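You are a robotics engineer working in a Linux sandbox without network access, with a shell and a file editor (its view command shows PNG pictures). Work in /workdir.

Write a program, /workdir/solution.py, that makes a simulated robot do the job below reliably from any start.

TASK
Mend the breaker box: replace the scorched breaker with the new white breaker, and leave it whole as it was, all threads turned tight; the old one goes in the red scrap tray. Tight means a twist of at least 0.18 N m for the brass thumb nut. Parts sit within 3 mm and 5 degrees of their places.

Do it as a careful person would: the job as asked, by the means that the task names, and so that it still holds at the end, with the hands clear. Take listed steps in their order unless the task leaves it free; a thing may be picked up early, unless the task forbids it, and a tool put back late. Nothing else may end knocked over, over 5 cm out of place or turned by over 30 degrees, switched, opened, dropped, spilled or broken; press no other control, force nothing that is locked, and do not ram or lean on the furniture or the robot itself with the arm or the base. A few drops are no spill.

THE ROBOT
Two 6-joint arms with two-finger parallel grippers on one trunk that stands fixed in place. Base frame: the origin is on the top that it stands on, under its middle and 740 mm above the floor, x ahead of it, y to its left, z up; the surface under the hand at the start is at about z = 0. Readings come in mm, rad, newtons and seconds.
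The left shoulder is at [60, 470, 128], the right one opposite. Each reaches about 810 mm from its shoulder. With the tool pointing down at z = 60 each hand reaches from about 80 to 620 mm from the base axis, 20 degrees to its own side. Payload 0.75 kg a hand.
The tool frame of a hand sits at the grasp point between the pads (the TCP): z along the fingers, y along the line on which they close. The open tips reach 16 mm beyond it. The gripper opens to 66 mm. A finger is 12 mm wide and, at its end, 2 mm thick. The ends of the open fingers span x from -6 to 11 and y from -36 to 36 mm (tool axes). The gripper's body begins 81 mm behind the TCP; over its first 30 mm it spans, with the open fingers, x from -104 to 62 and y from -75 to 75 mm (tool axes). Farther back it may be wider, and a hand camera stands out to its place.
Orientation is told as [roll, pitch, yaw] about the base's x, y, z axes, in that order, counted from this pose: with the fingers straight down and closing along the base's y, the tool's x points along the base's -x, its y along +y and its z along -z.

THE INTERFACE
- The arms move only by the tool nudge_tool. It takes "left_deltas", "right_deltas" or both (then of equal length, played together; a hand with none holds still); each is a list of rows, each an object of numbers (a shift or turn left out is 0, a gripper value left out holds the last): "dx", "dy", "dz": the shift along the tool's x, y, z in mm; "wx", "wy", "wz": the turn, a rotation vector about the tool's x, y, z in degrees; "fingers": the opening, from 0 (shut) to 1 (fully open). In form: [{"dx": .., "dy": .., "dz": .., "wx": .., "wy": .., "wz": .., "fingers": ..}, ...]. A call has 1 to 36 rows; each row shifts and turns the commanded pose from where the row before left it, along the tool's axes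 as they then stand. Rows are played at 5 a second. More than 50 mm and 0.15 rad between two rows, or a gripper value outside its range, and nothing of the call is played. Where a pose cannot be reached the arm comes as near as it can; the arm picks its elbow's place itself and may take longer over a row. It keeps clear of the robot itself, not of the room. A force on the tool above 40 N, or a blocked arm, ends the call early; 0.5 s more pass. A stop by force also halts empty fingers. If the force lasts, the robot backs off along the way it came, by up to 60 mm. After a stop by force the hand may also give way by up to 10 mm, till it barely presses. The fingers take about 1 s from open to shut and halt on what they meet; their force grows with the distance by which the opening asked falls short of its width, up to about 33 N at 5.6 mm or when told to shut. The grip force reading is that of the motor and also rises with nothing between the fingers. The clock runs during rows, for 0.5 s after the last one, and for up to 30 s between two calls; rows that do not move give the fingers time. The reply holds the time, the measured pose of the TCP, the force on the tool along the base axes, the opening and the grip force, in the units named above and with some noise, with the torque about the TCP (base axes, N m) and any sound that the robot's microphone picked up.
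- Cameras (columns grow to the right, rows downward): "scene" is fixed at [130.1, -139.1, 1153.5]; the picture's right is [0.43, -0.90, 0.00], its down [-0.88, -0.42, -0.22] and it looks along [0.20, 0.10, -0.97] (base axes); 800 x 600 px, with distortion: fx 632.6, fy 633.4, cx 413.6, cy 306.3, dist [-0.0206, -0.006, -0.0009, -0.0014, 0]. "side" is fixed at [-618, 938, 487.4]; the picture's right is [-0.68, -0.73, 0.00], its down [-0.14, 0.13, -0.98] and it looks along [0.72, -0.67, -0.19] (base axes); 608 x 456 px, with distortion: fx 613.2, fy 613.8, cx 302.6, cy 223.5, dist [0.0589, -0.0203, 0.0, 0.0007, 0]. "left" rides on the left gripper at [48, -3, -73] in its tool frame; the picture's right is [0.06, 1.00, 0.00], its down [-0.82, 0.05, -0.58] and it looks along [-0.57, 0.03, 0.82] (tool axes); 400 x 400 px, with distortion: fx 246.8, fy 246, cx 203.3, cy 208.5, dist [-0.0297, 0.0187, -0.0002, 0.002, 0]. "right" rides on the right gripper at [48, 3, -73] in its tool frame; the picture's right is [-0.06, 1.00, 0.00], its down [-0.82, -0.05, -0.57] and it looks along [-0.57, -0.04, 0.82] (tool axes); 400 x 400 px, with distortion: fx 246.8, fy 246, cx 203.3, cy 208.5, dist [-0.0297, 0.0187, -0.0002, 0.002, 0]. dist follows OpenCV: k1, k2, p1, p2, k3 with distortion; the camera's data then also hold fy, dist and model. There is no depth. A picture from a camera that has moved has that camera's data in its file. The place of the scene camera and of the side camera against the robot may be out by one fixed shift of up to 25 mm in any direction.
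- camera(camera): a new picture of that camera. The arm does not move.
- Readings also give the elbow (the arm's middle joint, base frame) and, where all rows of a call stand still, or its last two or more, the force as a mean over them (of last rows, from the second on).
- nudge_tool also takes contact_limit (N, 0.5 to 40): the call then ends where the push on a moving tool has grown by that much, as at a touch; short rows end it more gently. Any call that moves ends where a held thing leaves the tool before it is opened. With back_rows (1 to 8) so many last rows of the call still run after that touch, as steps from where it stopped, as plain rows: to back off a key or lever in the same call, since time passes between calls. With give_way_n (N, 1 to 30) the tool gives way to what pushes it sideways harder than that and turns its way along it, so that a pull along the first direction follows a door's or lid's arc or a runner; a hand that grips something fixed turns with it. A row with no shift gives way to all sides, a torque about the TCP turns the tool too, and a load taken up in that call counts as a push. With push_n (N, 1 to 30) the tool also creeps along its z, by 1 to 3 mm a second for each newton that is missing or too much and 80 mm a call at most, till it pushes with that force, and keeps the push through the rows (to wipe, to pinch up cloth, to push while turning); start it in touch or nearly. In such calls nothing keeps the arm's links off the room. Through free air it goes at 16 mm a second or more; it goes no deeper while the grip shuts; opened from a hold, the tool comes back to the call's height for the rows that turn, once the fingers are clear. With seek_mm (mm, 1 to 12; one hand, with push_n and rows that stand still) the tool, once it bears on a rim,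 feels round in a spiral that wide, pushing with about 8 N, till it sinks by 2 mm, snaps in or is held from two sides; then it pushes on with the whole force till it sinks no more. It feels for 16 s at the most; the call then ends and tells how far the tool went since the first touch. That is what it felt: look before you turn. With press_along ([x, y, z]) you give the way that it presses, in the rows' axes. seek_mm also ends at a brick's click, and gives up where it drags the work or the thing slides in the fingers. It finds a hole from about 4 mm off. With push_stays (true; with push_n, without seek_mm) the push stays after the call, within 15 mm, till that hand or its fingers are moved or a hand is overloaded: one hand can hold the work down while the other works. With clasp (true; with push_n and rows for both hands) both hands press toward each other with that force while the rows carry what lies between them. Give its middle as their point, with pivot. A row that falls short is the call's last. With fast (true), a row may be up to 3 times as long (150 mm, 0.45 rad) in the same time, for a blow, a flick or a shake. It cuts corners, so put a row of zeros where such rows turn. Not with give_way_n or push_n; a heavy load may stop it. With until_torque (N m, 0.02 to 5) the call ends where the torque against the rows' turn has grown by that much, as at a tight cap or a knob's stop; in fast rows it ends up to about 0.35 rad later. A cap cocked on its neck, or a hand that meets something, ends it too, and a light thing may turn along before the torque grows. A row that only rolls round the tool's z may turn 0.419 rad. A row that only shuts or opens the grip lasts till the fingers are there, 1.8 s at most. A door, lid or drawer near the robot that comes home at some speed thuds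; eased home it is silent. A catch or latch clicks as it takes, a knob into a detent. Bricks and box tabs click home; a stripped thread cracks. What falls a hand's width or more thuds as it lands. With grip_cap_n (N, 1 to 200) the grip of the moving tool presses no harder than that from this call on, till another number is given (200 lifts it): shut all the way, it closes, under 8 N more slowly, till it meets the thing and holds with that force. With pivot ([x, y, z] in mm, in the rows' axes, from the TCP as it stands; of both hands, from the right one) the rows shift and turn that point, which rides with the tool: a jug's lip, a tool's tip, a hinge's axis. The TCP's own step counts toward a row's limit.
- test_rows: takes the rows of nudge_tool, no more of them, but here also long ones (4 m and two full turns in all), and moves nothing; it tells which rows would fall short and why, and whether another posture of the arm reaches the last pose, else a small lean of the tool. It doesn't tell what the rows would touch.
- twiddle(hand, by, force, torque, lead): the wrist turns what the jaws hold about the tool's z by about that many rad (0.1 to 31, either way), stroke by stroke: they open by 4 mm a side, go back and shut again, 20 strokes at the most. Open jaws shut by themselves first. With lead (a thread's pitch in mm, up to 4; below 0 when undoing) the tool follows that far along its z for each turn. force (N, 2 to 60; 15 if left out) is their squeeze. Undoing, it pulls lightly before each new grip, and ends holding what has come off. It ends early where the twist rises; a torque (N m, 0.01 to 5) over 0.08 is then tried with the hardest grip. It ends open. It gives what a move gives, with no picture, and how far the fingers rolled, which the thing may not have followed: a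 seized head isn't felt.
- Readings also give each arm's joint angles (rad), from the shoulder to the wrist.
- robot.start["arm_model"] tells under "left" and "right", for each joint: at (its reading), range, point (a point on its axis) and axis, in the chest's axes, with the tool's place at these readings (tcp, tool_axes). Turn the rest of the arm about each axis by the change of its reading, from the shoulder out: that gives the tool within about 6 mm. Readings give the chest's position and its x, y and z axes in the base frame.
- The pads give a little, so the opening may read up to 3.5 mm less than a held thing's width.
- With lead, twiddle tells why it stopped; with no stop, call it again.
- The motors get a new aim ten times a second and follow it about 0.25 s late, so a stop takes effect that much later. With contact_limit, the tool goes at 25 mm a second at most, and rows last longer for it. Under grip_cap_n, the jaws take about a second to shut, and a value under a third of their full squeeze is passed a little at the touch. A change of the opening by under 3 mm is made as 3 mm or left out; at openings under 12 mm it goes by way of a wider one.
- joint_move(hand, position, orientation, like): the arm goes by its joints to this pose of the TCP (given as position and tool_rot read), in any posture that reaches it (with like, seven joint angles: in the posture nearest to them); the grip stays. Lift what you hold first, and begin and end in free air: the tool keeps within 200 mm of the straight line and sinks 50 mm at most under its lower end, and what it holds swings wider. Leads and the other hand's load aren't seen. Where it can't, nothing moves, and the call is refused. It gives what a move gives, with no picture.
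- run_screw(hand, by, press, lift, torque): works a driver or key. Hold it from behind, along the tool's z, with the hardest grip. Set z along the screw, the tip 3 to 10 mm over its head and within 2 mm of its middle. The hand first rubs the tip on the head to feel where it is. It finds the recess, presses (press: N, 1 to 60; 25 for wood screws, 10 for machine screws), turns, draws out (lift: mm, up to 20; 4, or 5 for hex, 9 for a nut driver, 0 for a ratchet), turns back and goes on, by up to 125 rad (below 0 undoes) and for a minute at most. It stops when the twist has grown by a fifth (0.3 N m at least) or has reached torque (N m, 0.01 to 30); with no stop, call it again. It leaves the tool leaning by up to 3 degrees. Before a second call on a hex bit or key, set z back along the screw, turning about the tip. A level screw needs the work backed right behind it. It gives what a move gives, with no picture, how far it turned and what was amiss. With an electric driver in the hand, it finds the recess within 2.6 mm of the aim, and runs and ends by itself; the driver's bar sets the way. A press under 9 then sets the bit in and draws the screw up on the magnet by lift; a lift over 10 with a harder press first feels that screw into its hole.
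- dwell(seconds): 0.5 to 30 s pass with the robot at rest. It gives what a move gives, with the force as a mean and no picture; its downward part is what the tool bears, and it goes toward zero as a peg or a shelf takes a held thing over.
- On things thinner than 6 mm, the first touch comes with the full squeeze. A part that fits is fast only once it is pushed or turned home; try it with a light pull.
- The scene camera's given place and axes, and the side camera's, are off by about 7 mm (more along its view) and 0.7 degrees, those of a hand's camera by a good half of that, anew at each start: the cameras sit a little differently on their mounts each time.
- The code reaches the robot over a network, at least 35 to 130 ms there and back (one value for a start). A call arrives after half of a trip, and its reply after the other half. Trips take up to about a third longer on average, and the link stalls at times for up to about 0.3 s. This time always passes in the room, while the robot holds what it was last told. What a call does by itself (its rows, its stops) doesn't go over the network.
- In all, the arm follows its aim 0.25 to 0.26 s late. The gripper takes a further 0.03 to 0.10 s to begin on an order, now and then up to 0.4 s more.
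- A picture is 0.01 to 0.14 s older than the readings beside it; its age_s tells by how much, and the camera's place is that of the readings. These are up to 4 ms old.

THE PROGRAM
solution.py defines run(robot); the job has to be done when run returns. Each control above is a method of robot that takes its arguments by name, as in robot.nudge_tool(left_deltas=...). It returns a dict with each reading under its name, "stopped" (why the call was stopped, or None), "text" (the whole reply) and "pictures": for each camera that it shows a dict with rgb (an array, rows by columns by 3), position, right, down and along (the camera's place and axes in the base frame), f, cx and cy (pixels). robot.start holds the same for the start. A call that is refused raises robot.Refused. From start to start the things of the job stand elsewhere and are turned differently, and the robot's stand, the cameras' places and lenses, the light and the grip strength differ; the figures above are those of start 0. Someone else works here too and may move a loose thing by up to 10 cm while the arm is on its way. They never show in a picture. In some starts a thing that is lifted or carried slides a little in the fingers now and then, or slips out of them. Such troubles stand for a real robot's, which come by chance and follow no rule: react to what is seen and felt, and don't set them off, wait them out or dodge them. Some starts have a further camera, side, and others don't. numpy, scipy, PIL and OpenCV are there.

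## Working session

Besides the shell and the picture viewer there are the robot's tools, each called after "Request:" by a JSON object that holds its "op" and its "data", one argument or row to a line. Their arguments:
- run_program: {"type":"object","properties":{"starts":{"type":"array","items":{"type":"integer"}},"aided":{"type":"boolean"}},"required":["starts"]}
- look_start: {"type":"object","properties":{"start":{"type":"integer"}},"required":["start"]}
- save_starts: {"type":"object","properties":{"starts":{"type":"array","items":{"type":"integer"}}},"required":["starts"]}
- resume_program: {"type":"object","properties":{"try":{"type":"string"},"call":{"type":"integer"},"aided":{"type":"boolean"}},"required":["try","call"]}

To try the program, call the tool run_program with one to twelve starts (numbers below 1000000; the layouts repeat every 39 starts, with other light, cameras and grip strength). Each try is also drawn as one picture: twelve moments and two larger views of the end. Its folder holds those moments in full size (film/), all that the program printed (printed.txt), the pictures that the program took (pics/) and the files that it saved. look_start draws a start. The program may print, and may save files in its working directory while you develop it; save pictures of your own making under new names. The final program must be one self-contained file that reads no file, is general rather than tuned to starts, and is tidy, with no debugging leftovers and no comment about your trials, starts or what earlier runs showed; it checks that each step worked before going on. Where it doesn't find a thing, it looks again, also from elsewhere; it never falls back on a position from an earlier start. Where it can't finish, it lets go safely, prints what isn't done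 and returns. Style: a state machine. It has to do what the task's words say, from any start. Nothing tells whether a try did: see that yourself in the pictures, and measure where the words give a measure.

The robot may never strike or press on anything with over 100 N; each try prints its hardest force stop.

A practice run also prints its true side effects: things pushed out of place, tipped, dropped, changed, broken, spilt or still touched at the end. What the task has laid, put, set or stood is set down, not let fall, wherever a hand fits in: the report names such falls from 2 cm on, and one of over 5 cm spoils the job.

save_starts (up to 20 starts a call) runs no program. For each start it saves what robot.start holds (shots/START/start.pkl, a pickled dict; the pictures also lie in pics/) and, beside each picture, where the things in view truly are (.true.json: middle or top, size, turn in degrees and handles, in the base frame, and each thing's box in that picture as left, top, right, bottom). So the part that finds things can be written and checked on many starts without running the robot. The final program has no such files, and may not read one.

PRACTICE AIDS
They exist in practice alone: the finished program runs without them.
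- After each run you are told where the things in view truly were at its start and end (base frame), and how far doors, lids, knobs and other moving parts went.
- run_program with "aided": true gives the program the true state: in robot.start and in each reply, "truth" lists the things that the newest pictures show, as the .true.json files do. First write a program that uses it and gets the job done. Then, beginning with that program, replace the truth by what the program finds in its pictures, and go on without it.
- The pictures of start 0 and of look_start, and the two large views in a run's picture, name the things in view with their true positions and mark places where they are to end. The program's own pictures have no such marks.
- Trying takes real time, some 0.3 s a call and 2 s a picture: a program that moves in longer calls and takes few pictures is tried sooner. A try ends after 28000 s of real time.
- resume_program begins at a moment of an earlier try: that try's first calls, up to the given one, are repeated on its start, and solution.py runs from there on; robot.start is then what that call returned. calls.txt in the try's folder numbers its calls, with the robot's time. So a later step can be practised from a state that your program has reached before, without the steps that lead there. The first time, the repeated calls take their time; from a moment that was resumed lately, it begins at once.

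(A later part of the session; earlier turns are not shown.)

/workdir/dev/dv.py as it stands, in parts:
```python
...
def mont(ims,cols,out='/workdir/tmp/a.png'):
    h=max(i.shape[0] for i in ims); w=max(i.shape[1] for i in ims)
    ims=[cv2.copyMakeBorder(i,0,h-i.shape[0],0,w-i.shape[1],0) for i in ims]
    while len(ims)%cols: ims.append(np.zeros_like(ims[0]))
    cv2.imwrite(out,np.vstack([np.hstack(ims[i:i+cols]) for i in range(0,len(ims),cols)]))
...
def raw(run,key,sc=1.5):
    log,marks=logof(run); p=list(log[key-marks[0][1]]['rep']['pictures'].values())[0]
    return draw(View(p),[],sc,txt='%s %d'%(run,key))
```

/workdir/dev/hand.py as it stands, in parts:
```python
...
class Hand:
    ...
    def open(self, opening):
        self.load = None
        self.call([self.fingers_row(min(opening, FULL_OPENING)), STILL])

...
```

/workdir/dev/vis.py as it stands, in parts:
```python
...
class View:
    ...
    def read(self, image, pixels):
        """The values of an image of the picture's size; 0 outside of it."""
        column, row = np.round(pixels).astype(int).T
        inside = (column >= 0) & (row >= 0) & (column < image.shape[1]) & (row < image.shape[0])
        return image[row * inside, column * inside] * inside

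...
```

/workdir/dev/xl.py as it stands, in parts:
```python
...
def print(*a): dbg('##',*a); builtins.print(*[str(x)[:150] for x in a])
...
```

```bash
cd /workdir && sed -n 420,500p dev/job.py; cat dev/xl.py dev/bx.sh dev/lg.py dev/dv.py
```

```text
    def touch_down(self, spot):
        hand = self.hand
        hand.settle(raised(spot, 16) @ inv(hand.grasp), 1.2, 4, 1, hand.grasp[:3, 3])
        hand.move(raised(spot, 5) @ inv(hand.grasp), step=4)
        hand.push_down(2, rows=10)

    def let_go(self, part):
        """Open, draw back, and see that the part stays."""
        hand = self.hand
        if not hand.holds():
            raise Trouble("the %s has slipped out" % part.name)
        part.place = hand.pose @ hand.grasp
        hand.open(NUT_OPENING if part.is_nut else hand.grip.width + 14)
        hand.move(hand.reach(backed(hand.pose, 30), hand.angles)[0], step=6, rest=1)
        self.spot(part, self.look())
        self.bench.note(part, part.place)

    def over_home(self, height):
        """The pose of the hand that holds its load so high over its home."""
        return raised(self.bench.box @ self.hand.load.home, height) @ inv(self.hand.grasp)

    def load_height(self):
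        return (inv(self.bench.box @ self.hand.load.home) @ self.hand.pose @ self.hand.grasp)[2, 3]

    def sink(self):
        """Lower the load toward its home in short steps, keeping it in line; tells whether it got down."""
        hand, stalls = self.hand, 0
        floor = 10 if hand.load.is_nut else 4
        while stalls < 3 and self.load_height() > floor + 1:
            height = self.load_height()
            hand.adjust(self.over_home(max(height - 4, floor - 1)), spread((0.5, 0.5, 1.2), 0.5), hand.grasp[:3, 3], free=False)
            stalls = stalls + 1 if self.load_height() > height - 0.8 else 0
        return self.load_height() < floor + 2.5

    def over_nut(self, nut, height, yaw=None):
        """The pose of the hand on the axis of a nut; its roll stays as it is unless a yaw is given."""
        yaw = hand_yaw(inv(self.bench.box) @ self.hand.pose) if yaw is None else yaw
        return self.bench.pose_of(nut) @ hand_pose(0, 0, height, yaw)

    def go_to_nut(self, nut):
        self.use(self.own_hand(nut))
        hand = self.hand
        hand.travel(self.over_nut(nut, 80, nut.yaw), rest=1)
        hand.open(NUT_OPENING)
        self.look(wide=True, needed=True)
        hand.move(self.over_nut(nut, 46, nut.yaw), step=15)
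        self.measure_nut(nut)
        hand.settle(self.over_nut(nut, 42), 0.8, 4)
        hand.move(self.over_nut(nut, 22.5), step=5)

    def leave_nut(self, nut):
        hand = self.hand
        hand.open(NUT_OPENING)
        hand.move(backed(hand.pose, 24), step=6)
        hand.move(self.over_nut(nut, 46, nut.yaw), rest=1)
        self.measure_nut(nut)

    def stroke(self, nut, start, by, force, step=23.5, **options):
        """Roll the open hand to a start, grip the nut and turn it, clockwise by so many degrees; returns the stop."""
        hand = self.hand
        hand.call([hand.fingers_row(NUT_OPENING)] + hand.roll_rows(start - hand.wrist))
        hand.settle(self.over_nut(nut, 21.5), 1.0, 1.5, 1.2)
        stop = hand.call(hand.relax_rows() + [hand.fingers_row(0)] + hand.roll_rows(by, step), grip_cap_n=force, **options)
        nut.seat = raised(nut.home, np.clip(nut.height - (hand.wrist - start) / 360, 0, THREAD_LENGTH))
        return stop


def run(robot):
    job = Job(robot)
    state = job.choose
    while state is not None:
        state = job.step(state)
# dev: experiment layer (logging, checkpoints)
import pickle,builtins,base64,time,traceback
_dbg=open('dbg.txt','w')
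def dbg(*a,**k): builtins.print(*a,file=_dbg,flush=True)
def print(*a): dbg('##',*a); builtins.print(*[str(x)[:150] for x in a])
np.set_printoptions(precision=1,suppress=True,linewidth=200)
def tw(T): v=to_twist(T); return np.r_[v[:3],np.degrees(v[3:])]
def extra(rep): return {k:v for k,v in rep.items() if v is not None and not k.startswith(('left_','right_','chest','right joints','left joints','text','pictures','truth','hardest','stops so','time_s'))}
class Rec:
    def __init__(s, robot): s._r=robot; s.start=robot.start; s.Refused=robot.Refused; s.log=[dict(name='start',kw={},rep=robot.start)]; s.base=0
    def __getattr__(s, n):
        f=getattr(s._r,n)
        def g(**kw):
            rep=f(**kw); s.log.append(dict(name=n,kw=kw,rep=rep))
            e=extra(rep) if n!='camera' else None
            if e: dbg('   !',s.n,str(e)[:200])
            return rep
        return g
    @property
    def n(s): return s.base+len(s.log)-1
JOB=None
def things(j): return [*j.bench.parts,j.bench.tray,j.bench.case]
def sname(solid):
    if JOB is None: return '?'
    return next((t.name for t in things(JOB) if t.solid is solid),'box')
TRUE={'cover':'grey breaker cover','busbar':'orange busbar','scorched breaker':'scorched breaker','new breaker':'new white breaker','left thumb nut':'brass thumb nut','right thumb nut':'brass thumb nut','scrap tray':'red scrap tray'}
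def truth(name):
    for l in JOB.robot.log[::-1][:12]:
        t=[x for x in l['rep'].get('truth',[]) if x['name']==TRUE.get(name)]
        if t: return [(x['centre'],x['yaw'],x['tilt']) for x in t]
ATTR=('place','seat','last_seen','astray','done','loosened')
def snapshot(j):
    th={t.name:{k:getattr(t,k) for k in ATTR if hasattr(t,k)} for t in things(j)}
    hs={s:{**{k:v for k,v in H.__dict__.items() if k not in('robot','arm','reply')},'load':H.load and H.load.name,'grip':H.grip and tuple(H.grip)} for s,H in j.hands.items()}
    d={k:v for k,v in j.__dict__.items() if k not in('robot','hands','bench','hand','part')}
    return pickle.dumps((th,hs,d,j.hand.side,j.part and j.part.name))
def restore(j,blob):
    th,hs,d,side,part=pickle.loads(blob); by={t.name:t for t in things(j)}
    for n,a in th.items(): by[n].__dict__.update(a)
    for s,H in j.hands.items():
        H.__dict__.update(hs[s]); H.load=by.get(H.load); H.grip=H.grip and Grip(*H.grip); H.reply=j.robot.start
    j.__dict__.update(d); j.hand=j.hands[side]; j.part=by.get(part)
_track=track
def track(view,solid,T,doubt,reach,others=(),pivot=None,*a,**k):
    t0=time.process_time(); f=_track(view,solid,T,doubt,reach,others,pivot,*a,**k); P=T if pivot is None else pivot
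    if f.count or sname(solid)!='box': dbg('   %d %s %.2f %d'%(JOB.robot.n,sname(solid),f.share,f.count),tw(inv(P)@f.pose@inv(T)@P),'%.1fs'%(time.process_time()-t0))
    return f
_detect=Bench.detect
def _d(self,view,thing,*a):
    t0=time.process_time(); f=_detect(self,view,thing,*a)
    dbg('   %d detect %s %.2f %d'%(JOB.robot.n,thing.name,f.share,f.count),None if f.pose is None else (apply(f.pose,thing.middle),round(yaw_of(f.pose)),round(tilt_of(f.pose))),truth(thing.name) or '','%.1fs'%(time.process_time()-t0)); return f
Bench.detect=_d
_hl=Hand.look
def _l(self):
    v=_hl(self); self.robot.log[-1]['snap']=snapshot(JOB); return v
Hand.look=_l
_settle=Hand.settle
def _s(self,goal,*a,**k):
    n=self.robot.n; _settle(self,goal,*a,**k)
    if self.robot.n-n>5: dbg('   settle',self.robot.n-n,self.miss(goal,a[3] if len(a)>3 else (0,0,0))*[1,1,1,57.3,57.3,57.3])
Hand.settle=_s
_pd=Hand.push_down
def _p(self,force,*a,**k):
    z=self.pose[2,3]; _pd(self,force,*a,**k); dbg('   push',force,k or '','dz %.1f'%(self.pose[2,3]-z),self.force,'h %.1f'%JOB.load_height())
Hand.push_down=_p
_sink=Job.sink
def _k(self):
    n=self.robot.n; o=lambda:tw(inv(self.bench.box@self.hand.load.home)@self.hand.pose@self.hand.grasp); a=o(); ok=_sink(self); dbg('   sink',ok,self.robot.n-n,a,o(),self.hand.force); return ok
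Job.sink=_k
_pg=Job.plan_grip
def _g(self,part):
    t0=time.process_time(); h,g,o=_pg(self,part); dbg('   grip',h.side,'lean',g.lean,g.fitting,'open',o,'tilt %.0f yaw %.0f'%(hand_tilt(self.bench.pose_of(part)@g.pose),hand_yaw(self.bench.pose_of(part)@g.pose)),'%.1fs'%(time.process_time()-t0)); return h,g,o
Job.plan_grip=_g
_ps=Job.plan_spot
def _q(self,part):
    t0=time.process_time(); T=_ps(self,part); dbg('   spot',T[:3,3],'tilt %.0f hand %.0f'%(tilt_of(T),hand_tilt(T@inv(self.hand.grasp))),'%.1fs'%(time.process_time()-t0)); return T
Job.plan_spot=_q
_st=Job.stroke
def _t(self,nut,*a,**k):
    stop=_st(self,nut,*a,**k); dbg('   stroke',a,'wrist %.0f h %.1f tq %.2f w %.1f'%(self.hand.wrist,nut.height,self.hand.twist,self.hand.width)); return stop
Job.stroke=_t
def run(robot):
    global JOB
    robot=Rec(robot); state='choose'
    if RESUME:
        state,robot.base,blob,model=pickle.loads(base64.b64decode(RESUME)); state=THEN or state; robot.start={**model,**robot.start}
    job=JOB=Job(robot); model={k:v for k,v in robot.start.items() if k not in('pictures','truth','text')}
    if RESUME: restore(job,blob)
    marks=[]; state=getattr(job,state)
    try:
        while state:
            nm=state.__name__
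            if nm!='choose':
                marks.append((nm+':'+(job.part.name.split()[0] if job.part else ''),robot.n,snapshot(job),model)); dbg('==',marks[-1][0],robot.n,'t',job.hand.reply['time_s'],'shift',job.hand.shift,np.degrees(turn_vector(job.hand.tilt)))
            if nm==STOP: break
            state=job.step(state)
            if nm not in('choose','take') and job.part and truth(job.part.name): dbg('   true',truth(job.part.name))
    except Exception as e:
        print('EXC',[(f.name,f.lineno) for f in traceback.extract_tb(e.__traceback__)][-5:],repr(e))
    finally:
        dbg('cpu',time.process_time()); marks.append(('end',robot.n,snapshot(job),model)); pickle.dump(marks,open('marks.pkl','wb')); pickle.dump(robot.log,open('log.pkl','wb'))
STOP=None
#!/bin/bash
# dev build:  [X=extra.py] bx.sh [run state[#k] [then]]
cd /workdir; (cat dev/head.py dev/geom.py; echo; echo; cat dev/vis.py; echo; echo; cat dev/hand.py; echo; echo; cat dev/parts.py; echo; echo; cat dev/job.py dev/xl.py; python3 - $1 $2 $3 <<'Q'
import sys,pickle,base64
a=sys.argv[1:]
if a:
    nm,_,k=a[1].partition('#')
    m=[m for m in pickle.load(open('runs/%s/marks.pkl'%a[0],'rb')) if m[0]==nm][int(k or 0)]
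    print('RESUME=%r'%base64.b64encode(pickle.dumps((m[0].split(':')[0],)+m[1:]))); print('THEN=%r'%(a[2] if len(a)>2 else None)); print('resume',a[0],'call',m[1],file=sys.stderr)
else: print('RESUME=None')
Q
[ -n "$X" ] && cat $X) > solution.py; python3 -m py_compile solution.py
import pickle,sys,numpy as np
np.set_printoptions(precision=1,suppress=True,linewidth=220)
log=pickle.load(open('/workdir/runs/%s/log.pkl'%sys.argv[1],'rb'))
for i in range(int(sys.argv[2]),min(int(sys.argv[3]),len(log))):
    l=log[i]; r=l['rep']
    if l['name']=='camera': print(i,'cam',l['kw']['camera']); continue
    if l['name']!='nudge_tool': print(i,l['name'],l['kw']); continue
    s='left' if 'left_deltas' in l['kw'] else 'right'; d=l['kw'][s+'_deltas']
    print(i,s[0],len(d),np.array([sum(x.get(k,0) for x in d) for k in('dx','dy','dz','wx','wy','wz')]),[round(x['fingers']*66) for x in d if 'fingers' in x] or '',{k:v for k,v in l['kw'].items() if 'deltas' not in k} or '','->',r[s+'_position'],np.degrees(r[s+'_tool_rot']),'F',r[s+'_contact_force'],'tz',r[s+'_wrist_torque'][2],'w',r[s+'_grip_width'],r['time_s'],r['stopped'] or '',
      {k:v for k,v in r.items() if not k.startswith(("left joints","right joints","left_","right_",'chest','text','pictures','truth','stop','time','hardest'))} or '')
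# dev helpers
import sys,pickle,os,glob,time
for _f in ('head','geom','vis','hand','parts','job'): exec(open(f'/workdir/dev/{_f}.py').read())
np.set_printoptions(precision=1,suppress=True,linewidth=200)
def tw(T): v=to_twist(T); return np.r_[v[:3],np.degrees(v[3:])]
def rd(rep,side): return pose(rep[side+'_position'],Rotation.from_euler('xyz',rep[side+'_tool_rot']).as_matrix()@TOOL_DOWN)
def shots(path):
    log=pickle.load(open(path,'rb')); last=log[0]['rep']; out=[]
    for i,l in enumerate(log[1:],1):
        if l['name']=='camera':
            side=l['kw']['camera']
            out.append(dict(i=i,side=side,tag=l.get('tag'),pic=l['rep']['pictures'][side],rep=last,truth=l['rep'].get('truth')))
        elif 'left_position' in l['rep']: last=l['rep']
    return out
def handview(s,mount,T=None):
    T=rd(s['rep'],s['side']) if T is None else T; v=View(s['pic'],T@mount); w=s['rep'][s['side']+'_grip_width']
    v.free[v.shadow([apply(T,(FINGER_HULL+(0,w/2,0))*(1,k,1)) for k in(-1,1)])]=0; return v
def draw(view,items,sc=2,rot=True,txt='',others=()):
    im=(255*(view.smooth[...,::-1]/255.)**.7).astype(np.uint8); im=cv2.resize(im,None,fx=sc,fy=sc,interpolation=cv2.INTER_CUBIC)
    for k,(solid,T) in enumerate(items):
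        if T is None: continue
        o=Outline(view,solid,T,[x for j,x in enumerate(items) if j!=k and x[1] is not None]+list(others))
        if len(o.points)==0: continue
        px,n,off,w=o.edges(view,T,2); ok=((np.abs(off)<.9)&(w>.1)).any(1)
        for u,g in zip(px,ok): cv2.circle(im,tuple(int(round(((v+.5)*sc-.5)*16)) for v in u),16 if sc>1.3 else 10,(0,255,0) if g else (255,0,255),-1,cv2.LINE_AA,4)
    if rot and im.shape[0]==im.shape[1]: im=cv2.rotate(im,cv2.ROTATE_180)
    cv2.putText(im,txt,(4,16),0,.5,(0,255,255),1); return im
def mont(ims,cols,out='/workdir/tmp/a.png'):
    h=max(i.shape[0] for i in ims); w=max(i.shape[1] for i in ims)
    ims=[cv2.copyMakeBorder(i,0,h-i.shape[0],0,w-i.shape[1],0) for i in ims]
    while len(ims)%cols: ims.append(np.zeros_like(ims[0]))
    cv2.imwrite(out,np.vstack([np.hstack(ims[i:i+cols]) for i in range(0,len(ims),cols)]))
ATTR=('place','seat','last_seen','astray','done','loosened')
def things(j): return [*j.bench.parts,j.bench.tray,j.bench.case]
class _R: pass
_logs={}
def logof(run):
    if run not in _logs: _logs[run]=(pickle.load(open('/workdir/runs/%s/log.pkl'%run,'rb')),pickle.load(open('/workdir/runs/%s/marks.pkl'%run,'rb')))
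    return _logs[run]
def revive(run,key):
    """job at a mark (name or name#k) or at the picture of call number key; gives job, view"""
    log,marks=logof(run); r=_R(); r.start={**marks[0][3],**log[0]['rep']}; j=Job(r); base=marks[0][1]
    if isinstance(key,str): nm,_,k=key.partition('#'); blob=[m for m in marks if m[0]==nm][int(k or 0)][2]
    else: blob=log[key-base]['snap']
    th,hs,d,side,part=pickle.loads(blob); by={t.name:t for t in things(j)}
    for n,a in th.items(): by[n].__dict__.update(a)
    for s,H in j.hands.items(): H.__dict__.update(hs[s]); H.load=by.get(H.load); H.grip=H.grip and Grip(*H.grip)
    j.__dict__.update(d); j.hand=j.hands[side]; j.part=by.get(part)
    if isinstance(key,str): return j,None
    r.camera=lambda camera: log[key-base]['rep']; return j,j.hand.look()
def overlay(run,key,sc=1.5,fix=True):
    j,v=revive(run,key)
    if fix:
        try: v=j.look(wide=True)
        except Trouble: pass
    return draw(v,j.bench.scene()[1:]+j.hand.carried,sc,txt='%s %d'%(run,key))
def raw(run,key,sc=1.5):
    log,marks=logof(run); p=list(log[key-marks[0][1]]['rep']['pictures'].values())[0]
    return draw(View(p),[],sc,txt='%s %d'%(run,key))
```

```bash
cd /workdir && ls; ls runs 2>/dev/null | tail -20; ls -d */ ; ls tries 2>/dev/null | tail; ls tmp | head -80
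```

```text
__pycache__
dev
pics
runs
shots
solution.py
start0
tmp
005_start2
006_start2
006_start3
006_start7
007_start2
008_start2
009_start2
010_start2
011_start2
012_start2
013_start2
014_start1
014_start5
014_start7
015_start7
016_start7
017_start7
018_start0
018_start2
018_start7
__pycache__/
dev/
pics/
runs/
shots/
start0/
tmp/
P2.pkl
a.png
b.png
c1.py
c2.py
f1.py
fing.pkl
g1.py
m0.png
m1.png
m2.png
m3.png
t.py
v1.py
```

View /workdir/start0/pics/000_scene.png

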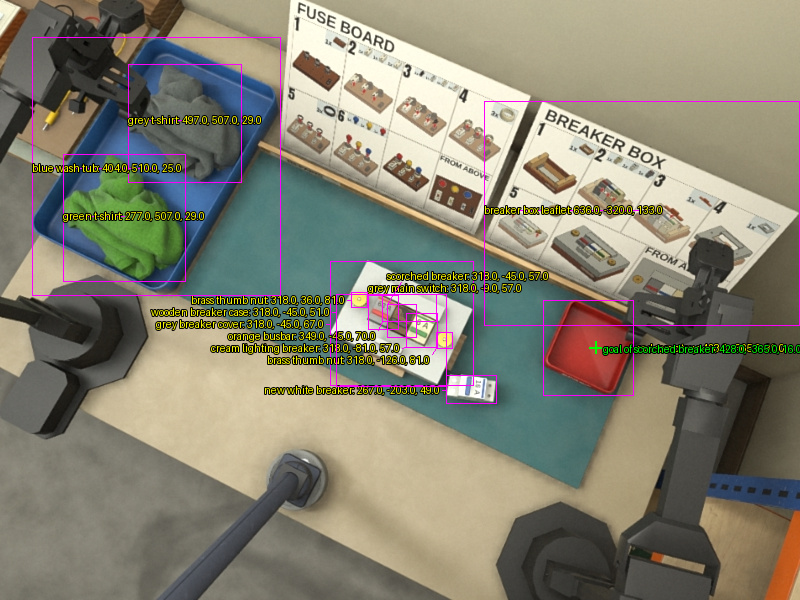

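```bash
cd /workdir && ls runs/018_start2 | head -20; cat runs/018_start2/dbg.txt | cut -c1-170 | awk 'NR<=230'
```

```text
calls.txt
dbg.txt
film
film.png
log.pkl
marks.pkl
pics
printed.txt
solution.py
== prepare: 0 t 0.0 shift [0. 0. 0.] [0. 0. 0.]
== find_box: 21 t 22.1 shift [0. 0. 0.] [0. 0. 0.]
   25 detect breaker box 0.87 383 (array([304. , -50.5,  53.7]), 0, 4)  1.1s
   27 detect breaker box 0.71 272 (array([306. , -49.9,  53.9]), 0, 4)  1.1s
== search:new 27 t 30.0 shift [ 0.  -0.  -1.8] [ 1.7 -3.1  0.1]
   31 box 0.72 160 [ 0.1  3.4  1.  -1.  -0.8 -1.8] 0.1s
   31 detect new breaker 0.99 256 (array([ 357. , -208.6,   49.7]), -79, 1) [([360.0, -208.0, 49.0], -170.0, 0)] 4.2s
   33 box 0.87 193 [-1.  -2.9 -2.  -0.9  0.3 -0.1] 0.1s
   33 detect new breaker 0.84 256 (array([ 357.7, -207.9,   48.5]), -79, 0) [([360.0, -208.0, 49.0], -170.0, 0)] 4.3s
   true [([360.0, -208.0, 49.0], -170.0, 0)]
== search:scrap 33 t 45.3 shift [-0.3 -0.9 -1. ] [-1.7 -1.  -1.9]
   37 detect scrap tray 0.63 264 (array([ 427.3, -364.7,   23.4]), 0, 5) [([428.0, -365.0, 30.0], -90.0, 0)] 0.7s
   39 detect scrap tray 0.51 243 (array([ 429.6, -363.3,   28.6]), 0, 2) [([428.0, -365.0, 30.0], -90.0, 0)] 0.7s
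   41 box 0.86 242 [ 0.4  1.2 -0.1  0.1  0.1 -0.3] 0.1s
   41 detect scrap tray 0.69 163 (array([ 420.2, -363.7,   35. ]), 89, 5) [([428.0, -365.0, 30.0], -90.0, 0)] 0.6s
   43 detect scrap tray 0.62 293 (array([ 429.9, -366.2,   27.7]), 0, 1) [([428.0, -365.0, 30.0], -90.0, 0)] 0.7s
   true [([428.0, -365.0, 30.0], -90.0, 0)]
== unscrew:left 43 t 64.7 shift [ 0.8 -1.4 -1.1] [-1.6 -1.  -2.2]
   47 box 0.85 445 [-0.3 -0.8  0.1 -0.  -0.7 -1.6] 0.1s
   49 box 0.78 384 [-0.2  0.3 -0.6 -0.1 -0.2 -0.6] 0.1s
   49 left thumb nut 0.61 49 [ 0.  -0.1 -0.1 -0.  -0.   0. ] 0.0s
   stroke (162, -324, 200.0) wrist -161 h 0.8 tq -0.03 w 24.9
   stroke (162, -324, 22) wrist -163 h 1.7 tq -0.01 w 25.3
   stroke (162, -324, 22) wrist -162 h 2.6 tq -0.03 w 25.3
   stroke (162, -324, 22) wrist -162 h 3.5 tq -0.07 w 25.3
   stroke (162, -324, 22) wrist -162 h 4.4 tq -0.02 w 25.3
   stroke (162, -324, 22) wrist -162 h 5.3 tq -0.08 w 25.3
   stroke (162, -324, 22) wrist -162 h 6.0 tq -0.03 w 25.3
   stroke (162, -324, 22) wrist -162 h 6.0 tq -0.04 w 25.3
   75 box 0.75 372 [ 0.8 -1.   0.3  0.   0.1 -0.1] 0.1s
   75 left thumb nut 0.66 53 [ 0.1 -0.2  0.  -0.   0.   0. ] 0.0s
   true [([317.0, 37.0, 87.0], -21.0, 0), ([318.0, -125.0, 81.0], -90.0, 0)]
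== take:left 75 t 152.8 shift [ 1.5 -0.4 -2.1] [ 2.5 -3.1 -2.2]
   grip left lean 0 True open 34.0 tilt 0 yaw -90 0.0s
   79 box 0.82 296 [ 0.1 -0.7 -0.  -0.   0.1  0.3] 0.2s
   81 box 0.75 365 [-0.2  0.4  0.1  0.  -0.  -0.4] 0.1s
   84 box 0.79 334 [-0.   0.5 -0.  -0.1 -0.  -0.4] 0.2s
   settle 8 [-0.9  0.2 -0.2 -0.9 -1.   0.2]
== lift:left 93 t 167.8 shift [ 1.3 -0.2 -2. ] [ 2.5 -3.  -2.6]
   96 left thumb nut 0.61 36 [-0.7  0.4  1.1 -0.7 -0.9  0.1] 0.1s
   96 box 0.82 341 [-0.  -0.5 -0.3 -0.1  0.1  0.5] 0.2s
   true [([317.0, 37.0, 116.0], -20.0, 1), ([318.0, -125.0, 81.0], -90.0, 0)]
== park:left 96 t 171.0 shift [ 1.8 -0.2 -2.4] [ 2.4 -2.9 -2.2]
   spot [320.  110.   12.1] tilt 0 hand 3 0.0s
   98 left thumb nut 0.77 46 [-0.   0.   0.3 -0.2 -0.9  0. ] 0.0s
   98 box 0.78 278 [-1.  -1.1  0.7 -0.3 -0.6 -0.5] 0.1s
   100 left thumb nut 0.68 41 [ 0.1 -0.  -0.  -0.1 -0.5 -0. ] 0.0s
   100 box 0.79 52 [-0.4  1.5  0.2  0.1  0.  -0.7] 0.1s
   push 2 {'rows': 10} dz -6.1 [ 2.4 -3.6  6.3] h -62.2
   106 box 0.95 71 [-0.4  1.3  0.3  0.1 -0.1 -0.7] 0.1s
   106 left thumb nut 0.81 64 [-0.7  1.   1.1 -0.3 -0.1  0. ] 0.0s
   true [([319.0, 112.0, 20.0], -21.0, 0), ([318.0, -125.0, 81.0], -90.0, 0)]
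== unscrew:right 106 t 184.9 shift [ 2.9  0.8 -1.6] [ 3.  -2.6 -2.7]
   110 box 0.78 377 [-0.5 -1.  -0.2 -0.4  0.2 -0.2] 0.2s
   112 box 0.81 367 [-0.  -0.5  0.1  0.1 -0.1  0.2] 0.2s
   112 left thumb nut 0.72 58 [ 0.  -0.2  0.4  0.  -0.  -0. ] 0.0s
   settle 6 [ 0.3  0.   2.  -0.3 -0.7 -0. ]
   stroke (162, -324, 200.0) wrist -162 h 1.3 tq -0.03 w 24.8
   stroke (162, -324, 22) wrist -163 h 2.2 tq -0.02 w 25.2
   stroke (162, -324, 22) wrist -162 h 3.1 tq -0.02 w 25.2
   stroke (162, -324, 22) wrist -162 h 4.0 tq -0.06 w 25.2
   stroke (162, -324, 22) wrist -162 h 4.9 tq -0.04 w 25.2
   stroke (162, -324, 22) wrist -163 h 5.8 tq -0.01 w 25.2
   stroke (162, -324, 22) wrist -163 h 6.0 tq 0.02 w 24.0
   152 box 0.71 342 [ 0.  -1.2 -0.2  0.1  0.  -0.2] 0.2s
   152 left thumb nut 0.64 51 [-0.1 -0.3  0.4  0.1 -0.  -0. ] 0.0s
   true [([319.0, 112.0, 20.0], -21.0, 0), ([319.0, -126.0, 87.0], 0.0, 0)]
== take:right 152 t 276.4 shift [-2.  -1.9 -1.4] [-1.5 -1.2 -2.4]
   grip right lean 0 True open 34.0 tilt 0 yaw 90 0.0s
   156 box 0.80 264 [ 0.2 -0.   0.3 -0.2 -0.  -0.3] 0.2s
   158 box 0.70 334 [-0.1 -0.  -0.1  0.1 -0.   0.2] 0.1s
   161 box 0.77 315 [-0.1  0.  -0.   0.   0.1  0.1] 0.1s
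== lift:right 162 t 285.0 shift [-2.  -1.9 -1.3] [-1.5 -1.3 -2.3]
   165 left thumb nut 0.80 48 [-0.5  0.1  1.2  0.2 -2.7  0. ] 0.1s
   165 box 0.73 284 [-0.1 -0.  -0.  -0.   0.1 -0.2] 0.1s
   true [([319.0, 112.0, 20.0], -21.0, 0), ([319.0, -126.0, 120.0], 0.0, 0)]
== park:right 165 t 287.9 shift [-2.  -2.  -1.3] [-1.4 -1.3 -2.5]
   spot [ 280.  -190.    12.1] tilt 0 hand 3 0.0s
   167 left thumb nut 0.72 43 [-0.1  0.1  0.2  0.2  0.8  0. ] 0.0s
   167 box 0.84 267 [ 0.2 -0.6  0.1 -0.2 -0.2  0.1] 0.1s
   169 left thumb nut 0.90 54 [ 0.1 -0.1 -0.3 -0.  -0.8 -0. ] 0.0s
   169 box 1.00 40 [-0.7 -0.6  0.4  0.1 -0.   0.2] 0.1s
   push 2 {'rows': 10} dz -5.8 [1.2 0.3 8.9] h -62.0
   175 box 1.00 58 [-0.4 -0.4  0.7  0.   0.   0.3] 0.1s
   175 left thumb nut 0.87 69 [-0.3 -2.   1.2 -0.1 -0.4 -0. ] 0.0s
   true [([319.0, 112.0, 20.0], -21.0, 0), ([285.0, -192.0, 20.0], 1.0, 0)]
== take:cover 175 t 302.2 shift [-2.5 -1.8 -1.2] [-1.6 -1.5 -2.4]
   grip right lean 0 True open 23.0 tilt 0 yaw 90 0.0s
   179 box 0.83 237 [ 1.2  1.5 -0.5 -0.2  0.3 -0.5] 0.1s
   181 box 0.66 117 [-0.4  0.1 -0.1  0.1  0.1  0.2] 0.4s
   185 box 0.67 163 [-0.4  0.2  0.2  0.2 -0.1  0.4] 0.1s
== lift:cover 186 t 314.1 shift [-0.8 -1.  -1.5] [-1.4 -1.5 -2.4]
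   189 cover 0.60 61 [ 0.2 -0.2  3.1  0.5  0.1 -0.2] 0.0s
   189 box 0.82 278 [ 0.  -0.8 -0.1 -0.3  0.3 -0.2] 0.1s
   true [([318.0, -45.0, 103.0], -90.0, 0)]
== park:cover 189 t 317.3 shift [-1.7 -1.  -1.5] [-1.  -1.8 -2.6]
   spot [ 100. -190.    0.] tilt 0 hand 1 0.0s
   191 cover 0.63 66 [-0.1 -0.6  0.2 -1.   0.  -0.1] 0.1s
   193 cover 0.77 80 [ 0.   0.1  0.2  0.2 -0.2  0.1] 0.0s
   push 2 {'rows': 10} dz -4.7 [0.6 1.3 4.8] h -42.7
   200 cover 0.77 164 [-0.  -0.3  0.2 -0.5 -0.3  0.2] 0.1s
   true [([105.0, -189.0, 24.0], -89.0, 0)]
== take:busbar 200 t 334.1 shift [-1.7 -1.  -1.5] [-1.  -1.8 -2.6]
   grip right lean 0 True open 53.0 tilt 0 yaw -0 0.0s
   204 box 0.90 342 [ 0.3 -0.   0.3 -0.3 -0.  -0.4] 0.1s
   206 box 0.84 463 [ 0.   0.4 -0.5 -0.1  0.   0.3] 0.2s
   208 box 0.78 299 [-0.   0.2  0.4  0.1 -0.   0.2] 0.1s
== lift:busbar 210 t 346.1 shift [-1.4 -1.7 -1.3] [-1.4 -1.8 -2.6]
   ! 211 {'heard': 'pop'}
   213 busbar 0.80 98 [-0.6 -0.1 -1.2  0.6 -2.   0.4] 0.0s
   213 box 0.88 509 [ 0.5 -1.8 -0.1 -0.  -0.1  0.3] 0.1s
   true [([349.0, -44.0, 109.0], -90.0, 0)]
== park:busbar 213 t 349.2 shift [-0.9  0.2 -1.5] [-1.4 -1.7 -2.3]
   spot [178.5   5.2   0. ] tilt 4 hand 6 0.0s
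   215 busbar 0.66 81 [ 0.3  0.1 -0.2  0.1 -1.2 -0.1] 0.0s
   215 box 0.76 516 [ 0.9  0.8  0.4  0.4 -0.3  0.2] 0.1s
   217 busbar 0.64 78 [-0.   0.  -0.1  0.1  0.1  0.1] 0.0s
   217 box 0.80 167 [-0.6  0.3 -0.8 -0.5 -0.   0.4] 0.1s
   push 2 {'rows': 10} dz -0.7 [-1.9 -2.8  3. ] h -54.5
   225 box 0.73 175 [ 0.1  0.  -0.2  0.  -0.  -0. ] 0.1s
   225 busbar 0.84 130 [  4.9  -3.5   0.1   0.6 -10.9   0.1] 0.1s
   true [([187.0, 0.0, 14.0], -90.0, 16)]
== take:scorched 225 t 365.7 shift [-0.6 -1.  -2. ] [-1.4 -1.4 -1.7]
   grip right lean 0 True open 58.5 tilt 0 yaw 90 0.0s
   229 box 0.93 467 [ 0.8 -0.2  0.3 -0.1  0.2 -0.6] 0.1s
   231 box 0.88 784 [ 0.   0.2  0.1 -0.1 -0.2  0.2] 0.2s
   235 box 0.82 568 [-0.2 -0.3 -0.1  0.1 -0.1  0.1] 0.2s
== lift:scorched 240 t 382.2 shift [-0.8 -0.4 -1.6] [-1.5 -1.5 -2. ]
   ! 241 {'heard': 'pop'}
   243 scorched breaker 0.76 148 [-0.  -0.5  0.5  0.3  0.3  0.2] 0.1s
   243 box 0.91 314 [ 1.2  0.3  0.2 -0.1  0.1 -0.6] 0.1s
   true [([316.0, -47.0, 137.0], -90.0, 1)]
== scrap:scorched 243 t 386.5 shift [-0.5  0.7 -1.4] [-1.4 -1.6 -2.5]
   spot [ 430.  -366.    14.2] tilt 1 hand 1 0.0s
   245 scorched breaker 0.76 149 [ 0.1 -0.  -0.  -0.  -0.  -0. ] 0.1s
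   245 box 0.84 704 [-1.4 -2.1  0.4  1.4 -0.5  0.2] 0.2s
   245 scrap tray 0.59 125 [-3.   0.9  1.4  2.6  0.3 -0.3] 0.4s
   spot [ 427.  -365.3   15.6] tilt 3 hand 3 0.0s
   247 scorched breaker 0.69 135 [-0.1  0.  -0.   0.   0.1  0. ] 0.1s
   247 box 0.82 494 [ 0.5 -1.  -0.1  0.1  0.1  0.3] 0.2s
   247 scrap tray 0.53 68 [-0.2  1.6 -0.7 -0.5 -1.5 -1.4] 0.4s
## Trouble: the scrap tray is not where it was.
   true [([431.0, -371.0, 97.0], -90.0, 4)]
== recover:scorched 247 t 392.7 shift [-3.6 -0.2 -1.1] [-1.8 -0.1 -2. ]
   true [([432.0, -371.0, 129.0], -90.0, 4)]
== search:scrap 249 t 396.4 shift [-3.6 -0.2 -1.1] [-1.8 -0.1 -2. ]
   251 scorched breaker 0.71 138 [ 0.7  0.   0.3  0.1 -0.8 -0.1] 0.1s
   251 detect scrap tray 0.60 129 (array([ 422.4, -370.3,   30.6]), 0, 9) [([428.0, -365.0, 30.0], -90.0, 0)] 0.6s
   253 scorched breaker 0.68 132 [-0.1  0.   0.   0.1  0.1  0. ] 0.1s
   253 detect scrap tray 0.36 85 (array([ 418. , -377.8,   32. ]), 78, 4) [([428.0, -365.0, 30.0], -90.0, 0)] 0.5s
   257 scorched breaker 0.69 134 [ 0. -0. -0. -0.  0.  0.] 0.0s
   257 detect scrap tray 0.58 132 (array([ 424. , -370.7,   44. ]), 0, 3) [([428.0, -365.0, 30.0], -90.0, 0)] 0.5s
   259 scorched breaker 0.65 127 [-0.   0.   0.2  0.1 -0.  -0. ] 0.0s
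   259 detect scrap tray 0.35 63 (array([ 400.4, -374.2,   33. ]), -1, 6) [([428.0, -365.0, 30.0], -90.0, 0)] 0.6s
   261 scorched breaker 0.71 140 [-0.5 -0.1 -0.2 -0.2  0.6 -0. ] 0.1s
   261 box 0.98 130 [ 0.9 -2.3 -1.2 -1.7  1.3 -1.2] 0.3s
   261 detect scrap tray 0.58 103 (array([ 419.7, -355.4,   27. ]), 1, 1) [([428.0, -365.0, 30.0], -90.0, 0)] 0.4s
   263 scorched breaker 0.69 134 [ 0.5  0.   0.2  0.1 -0.5  0.1] 0.1s
   263 detect scrap tray 0.50 78 (array([ 401.6, -373.2,   31.2]), 89, 7) [([428.0, -365.0, 30.0], -90.0, 0)] 0.5s
   265 scorched breaker 0.73 143 [-0.4 -0.  -0.3 -0.1  0.4  0. ] 0.1s
   265 box 0.87 370 [ 2.4  4.7  0.2 -0.9  1.1 -0.3] 0.6s
   265 detect scrap tray 0.00 0 None [([428.0, -365.0, 30.0], -90.0, 0)] 0.0s
   267 scorched breaker 0.73 143 [ 0.1 -0.   3.8 -0.2 -0.2  0. ] 0.1s
   267 box 0.76 354 [ 0.9 -1.2  0.8  0.2  0.6 -0.8] 0.1s
   267 detect scrap tray 0.00 0 None [([428.0, -365.0, 30.0], -90.0, 0)] 0.1s
   269 scorched breaker 0.76 150 [ 0.1 -0.  -0.   0.  -0.1  0. ] 0.1s
   269 box 0.82 275 [ 1.2  0.9 -0.3  0.1 -0.3 -0.1] 0.1s
   269 detect scrap tray 0.00 0 None [([428.0, -365.0, 30.0], -90.0, 0)] 0.0s
   271 scorched breaker 0.76 148 [ 0.1 -0.1  0.3 -0.1 -0.1 -0.2] 0.1s
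   271 box 0.76 39 [-1.5 -0.1  2.  -1.4 -0.9  1.3] 0.2s
   271 detect scrap tray 0.71 180 (array([ 430.1, -366.3,   32.8]), 89, 9) [([428.0, -365.0, 30.0], -90.0, 0)] 0.5s
   273 scorched breaker 0.68 134 [ 0.1  0.1  0.2  0.2 -0.2 -0. ] 0.1s
   273 detect scrap tray 0.35 58 (array([ 404.8, -367.6,   35.8]), 87, 7) [([428.0, -365.0, 30.0], -90.0, 0)] 0.6s
   275 scorched breaker 0.73 144 [-0.2  0.  -0.1 -0.1  0.3  0.1] 0.0s
   275 box 0.75 481 [-3.  -0.8 -0.1 -0.8 -0.6  0.3] 0.1s
   275 detect scrap tray 0.00 0 None [([428.0, -365.0, 30.0], -90.0, 0)] 0.1s
   277 scorched breaker 0.72 142 [-0.1  0.  -0.3 -0.   0.2  0.1] 0.1s
   277 box 0.89 398 [ 0.6 -0.1 -1.3  0.1  0.5 -0.1] 0.2s
   277 detect scrap tray 0.00 0 None [([428.0, -365.0, 30.0], -90.0, 0)] 0.1s
   279 scorched breaker 0.76 149 [ 0. -0.  0. -0. -0. -0.] 0.1s
   279 box 0.75 437 [-0.  -0.3  0.4 -0.1  0.4 -0.2] 0.1s
   279 detect scrap tray 0.00 0 None [([428.0, -365.0, 30.0], -90.0, 0)] 0.0s
## Trouble: the scrap tray was not found.
   true [([428.0, -365.0, 30.0], -90.0, 0)]
== recover:scrap 279 t 442.0 shift [-0.9  1.5 -1.3] [-0.9 -1.7 -3.1]
   true [([428.0, -365.0, 30.0], -90.0, 0)]
== search:scrap 280 t 443.6 shift [-0.9  1.5 -1.3] [-0.9 -1.7 -3.1]
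   282 scorched breaker 0.73 143 [ 0.3 -0.1  0.4  0.1 -0.4 -0.2] 0.1s
   282 detect scrap tray 0.38 90 (array([ 428.3, -368.5,   36.5]), 84, 4) [([428.0, -365.0, 30.0], -90.0, 0)] 0.6s
   286 scorched breaker 0.74 145 [ 0.  -0.  -0.2 -0.2  0.1  0.1] 0.0s
   286 detect scrap tray 0.37 74 (array([ 415.4, -369.1,   32.5]), -2, 5) [([428.0, -365.0, 30.0], -90.0, 0)] 0.5s
   288 scorched breaker 0.72 142 [-0.3  0.1 -0.1  0.1  0.4  0. ] 0.1s
   288 box 0.93 200 [-1.9  0.5  1.2 -0.7 -0.9  0.6] 0.1s
   288 detect scrap tray 0.57 123 (array([ 418.5, -356.9,   37.4]), 90, 3) [([428.0, -365.0, 30.0], -90.0, 0)] 0.5s
   290 scorched breaker 0.69 136 [ 0.3 -0.   0.3  0.1 -0.3 -0.1] 0.0s
   290 detect scrap tray 0.61 137 (array([ 426.4, -374.3,   32.3]), 0, 3) [([428.0, -365.0, 30.0], -90.0, 0)] 0.6s
   true [([428.0, -365.0, 30.0], -90.0, 0)]
== scrap:scorched 290 t 459.7 shift [-1.9 -0.2 -0.1] [-2.  -1.7 -2.5]
   spot [ 426.7 -374.9   18.8] tilt 3 hand 2 0.0s
   292 scorched breaker 0.70 138 [ 0.1 -0.  -0.  -0.1 -0.1 -0.1] 0.1s
   292 scrap tray 0.79 154 [ 3.3  1.5  4.7  0.4 -0.3  0.1] 0.3s
   spot [ 429.9 -373.3   23.6] tilt 3 hand 2 0.0s
   294 scorched breaker 0.75 148 [ 0.  -0.  -0.   0.1 -0.   0. ] 0.1s
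   294 scrap tray 0.56 107 [ 0.1  0.7  4.1 -3.8  2.3  0.1] 0.3s
   spot [ 430.  -372.2   27.6] tilt 6 hand 6 0.0s
   push 2 {'rows': 10} dz -9.1 [2.4 1.1 2.6] h 3.1
   302 scorched breaker 0.49 83 [ 7.  -2.3 -5.   0.9  2.1 -1.6] 0.3s
## Trouble: the scorched breaker is not where it was.
   true [([431.0, -370.0, 53.0], -160.0, 0)]
== recover:scorched 302 t 472.9 shift [-1.9 -0.2 -0.1] [-2.  -1.7 -2.5]
   true [([431.0, -370.0, 53.0], -160.0, 0)]
== search:scorched 305 t 477.4 shift [-1.9 -0.2 -0.1] [-2.  -1.7 -2.5]
   307 detect scorched breaker 0.54 122 (array([ 428.6, -372.5,   71. ]), -69, 7) [([431.0, -370.0, 53.0], -160.0, 0)] 12.7s
   309 detect scorched breaker 0.58 86 (array([ 455.2, -386.8,   47.8]), 114, 91) [([431.0, -370.0, 53.0], -160.0, 0)] 12.4s
   313 detect scorched breaker 0.60 79 (array([ 422. , -367.1,   81. ]), -74, 93) [([431.0, -370.0, 53.0], -160.0, 0)] 12.7s
   315 detect scorched breaker 0.54 123 (array([ 428.4, -372.1,   65.7]), 109, 3) [([431.0, -370.0, 53.0], -160.0, 0)] 13.5s
   318 box 0.83 523 [-0.4  0.1  0.1  0.6  1.5  1. ] 0.2s
   318 detect scorched breaker 0.81 175 (array([ 377.5, -287.6,   83.9]), -63, 4) [([431.0, -370.0, 53.0], -160.0, 0)] 4.4s
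   320 box 0.83 759 [-0.1  1.6 -0.5  0.  -0.4  0.4] 0.2s
   320 detect scorched breaker 0.59 131 (array([ 397.7, -304.9,   75.7]), -64, 4) [([431.0, -370.0, 53.0], -160.0, 0)] 11.3s
   323 detect scorched breaker 0.43 75 (array([ 476.6, -418.2,   68.6]), 156, 7) [([431.0, -370.0, 53.0], -160.0, 0)] 10.7s
   325 detect scorched breaker 0.46 85 (array([ 556.1, -257.4,   65.1]), 88, 88) [([431.0, -370.0, 53.0], -160.0, 0)] 11.9s
   327 box 0.91 643 [ 0.5  1.2 -1.1  0.5 -0.   0.1] 0.1s
   327 detect scorched breaker 0.65 83 (array([ 393.3, -333.4,   51.2]), 2, 87) [([431.0, -370.0, 53.0], -160.0, 0)] 7.6s
   329 detect scorched breaker 0.59 141 (array([ 423.6, -371.3,   70.9]), 108, 5) [([431.0, -370.0, 53.0], -160.0, 0)] 9.1s
   true [([431.0, -370.0, 53.0], -160.0, 0)]
== take:new 329 t 609.4 shift [-0.6 -0.7 -1.2] [-1.7 -1.2 -2.4]
   grip right lean 0 True open 58.5 tilt 0 yaw 11 0.5s
   333 box 0.72 104 [ 0.9  1.4 -0.3  0.7 -0.4  0.7] 0.1s
   333 new breaker 0.93 241 [-0.6  0.2 -0.1  0.1 -0.  -0.7] 0.1s
```

```bash
cd /workdir && cat > tmp/t.py <<'E'
exec(open('/workdir/dev/dv.py').read())
ims=[raw('018_start2',k,1.5) for k in (37,39,41,245,247,302)]
mont(ims,3)
E
python3 tmp/t.py; cat shots/2/pics/000_scene.true.json | python3 -c "
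import json,sys
for t in json.load(sys.stdin): print(t)" | cut -c1-330
```

```text
time_s
things
```

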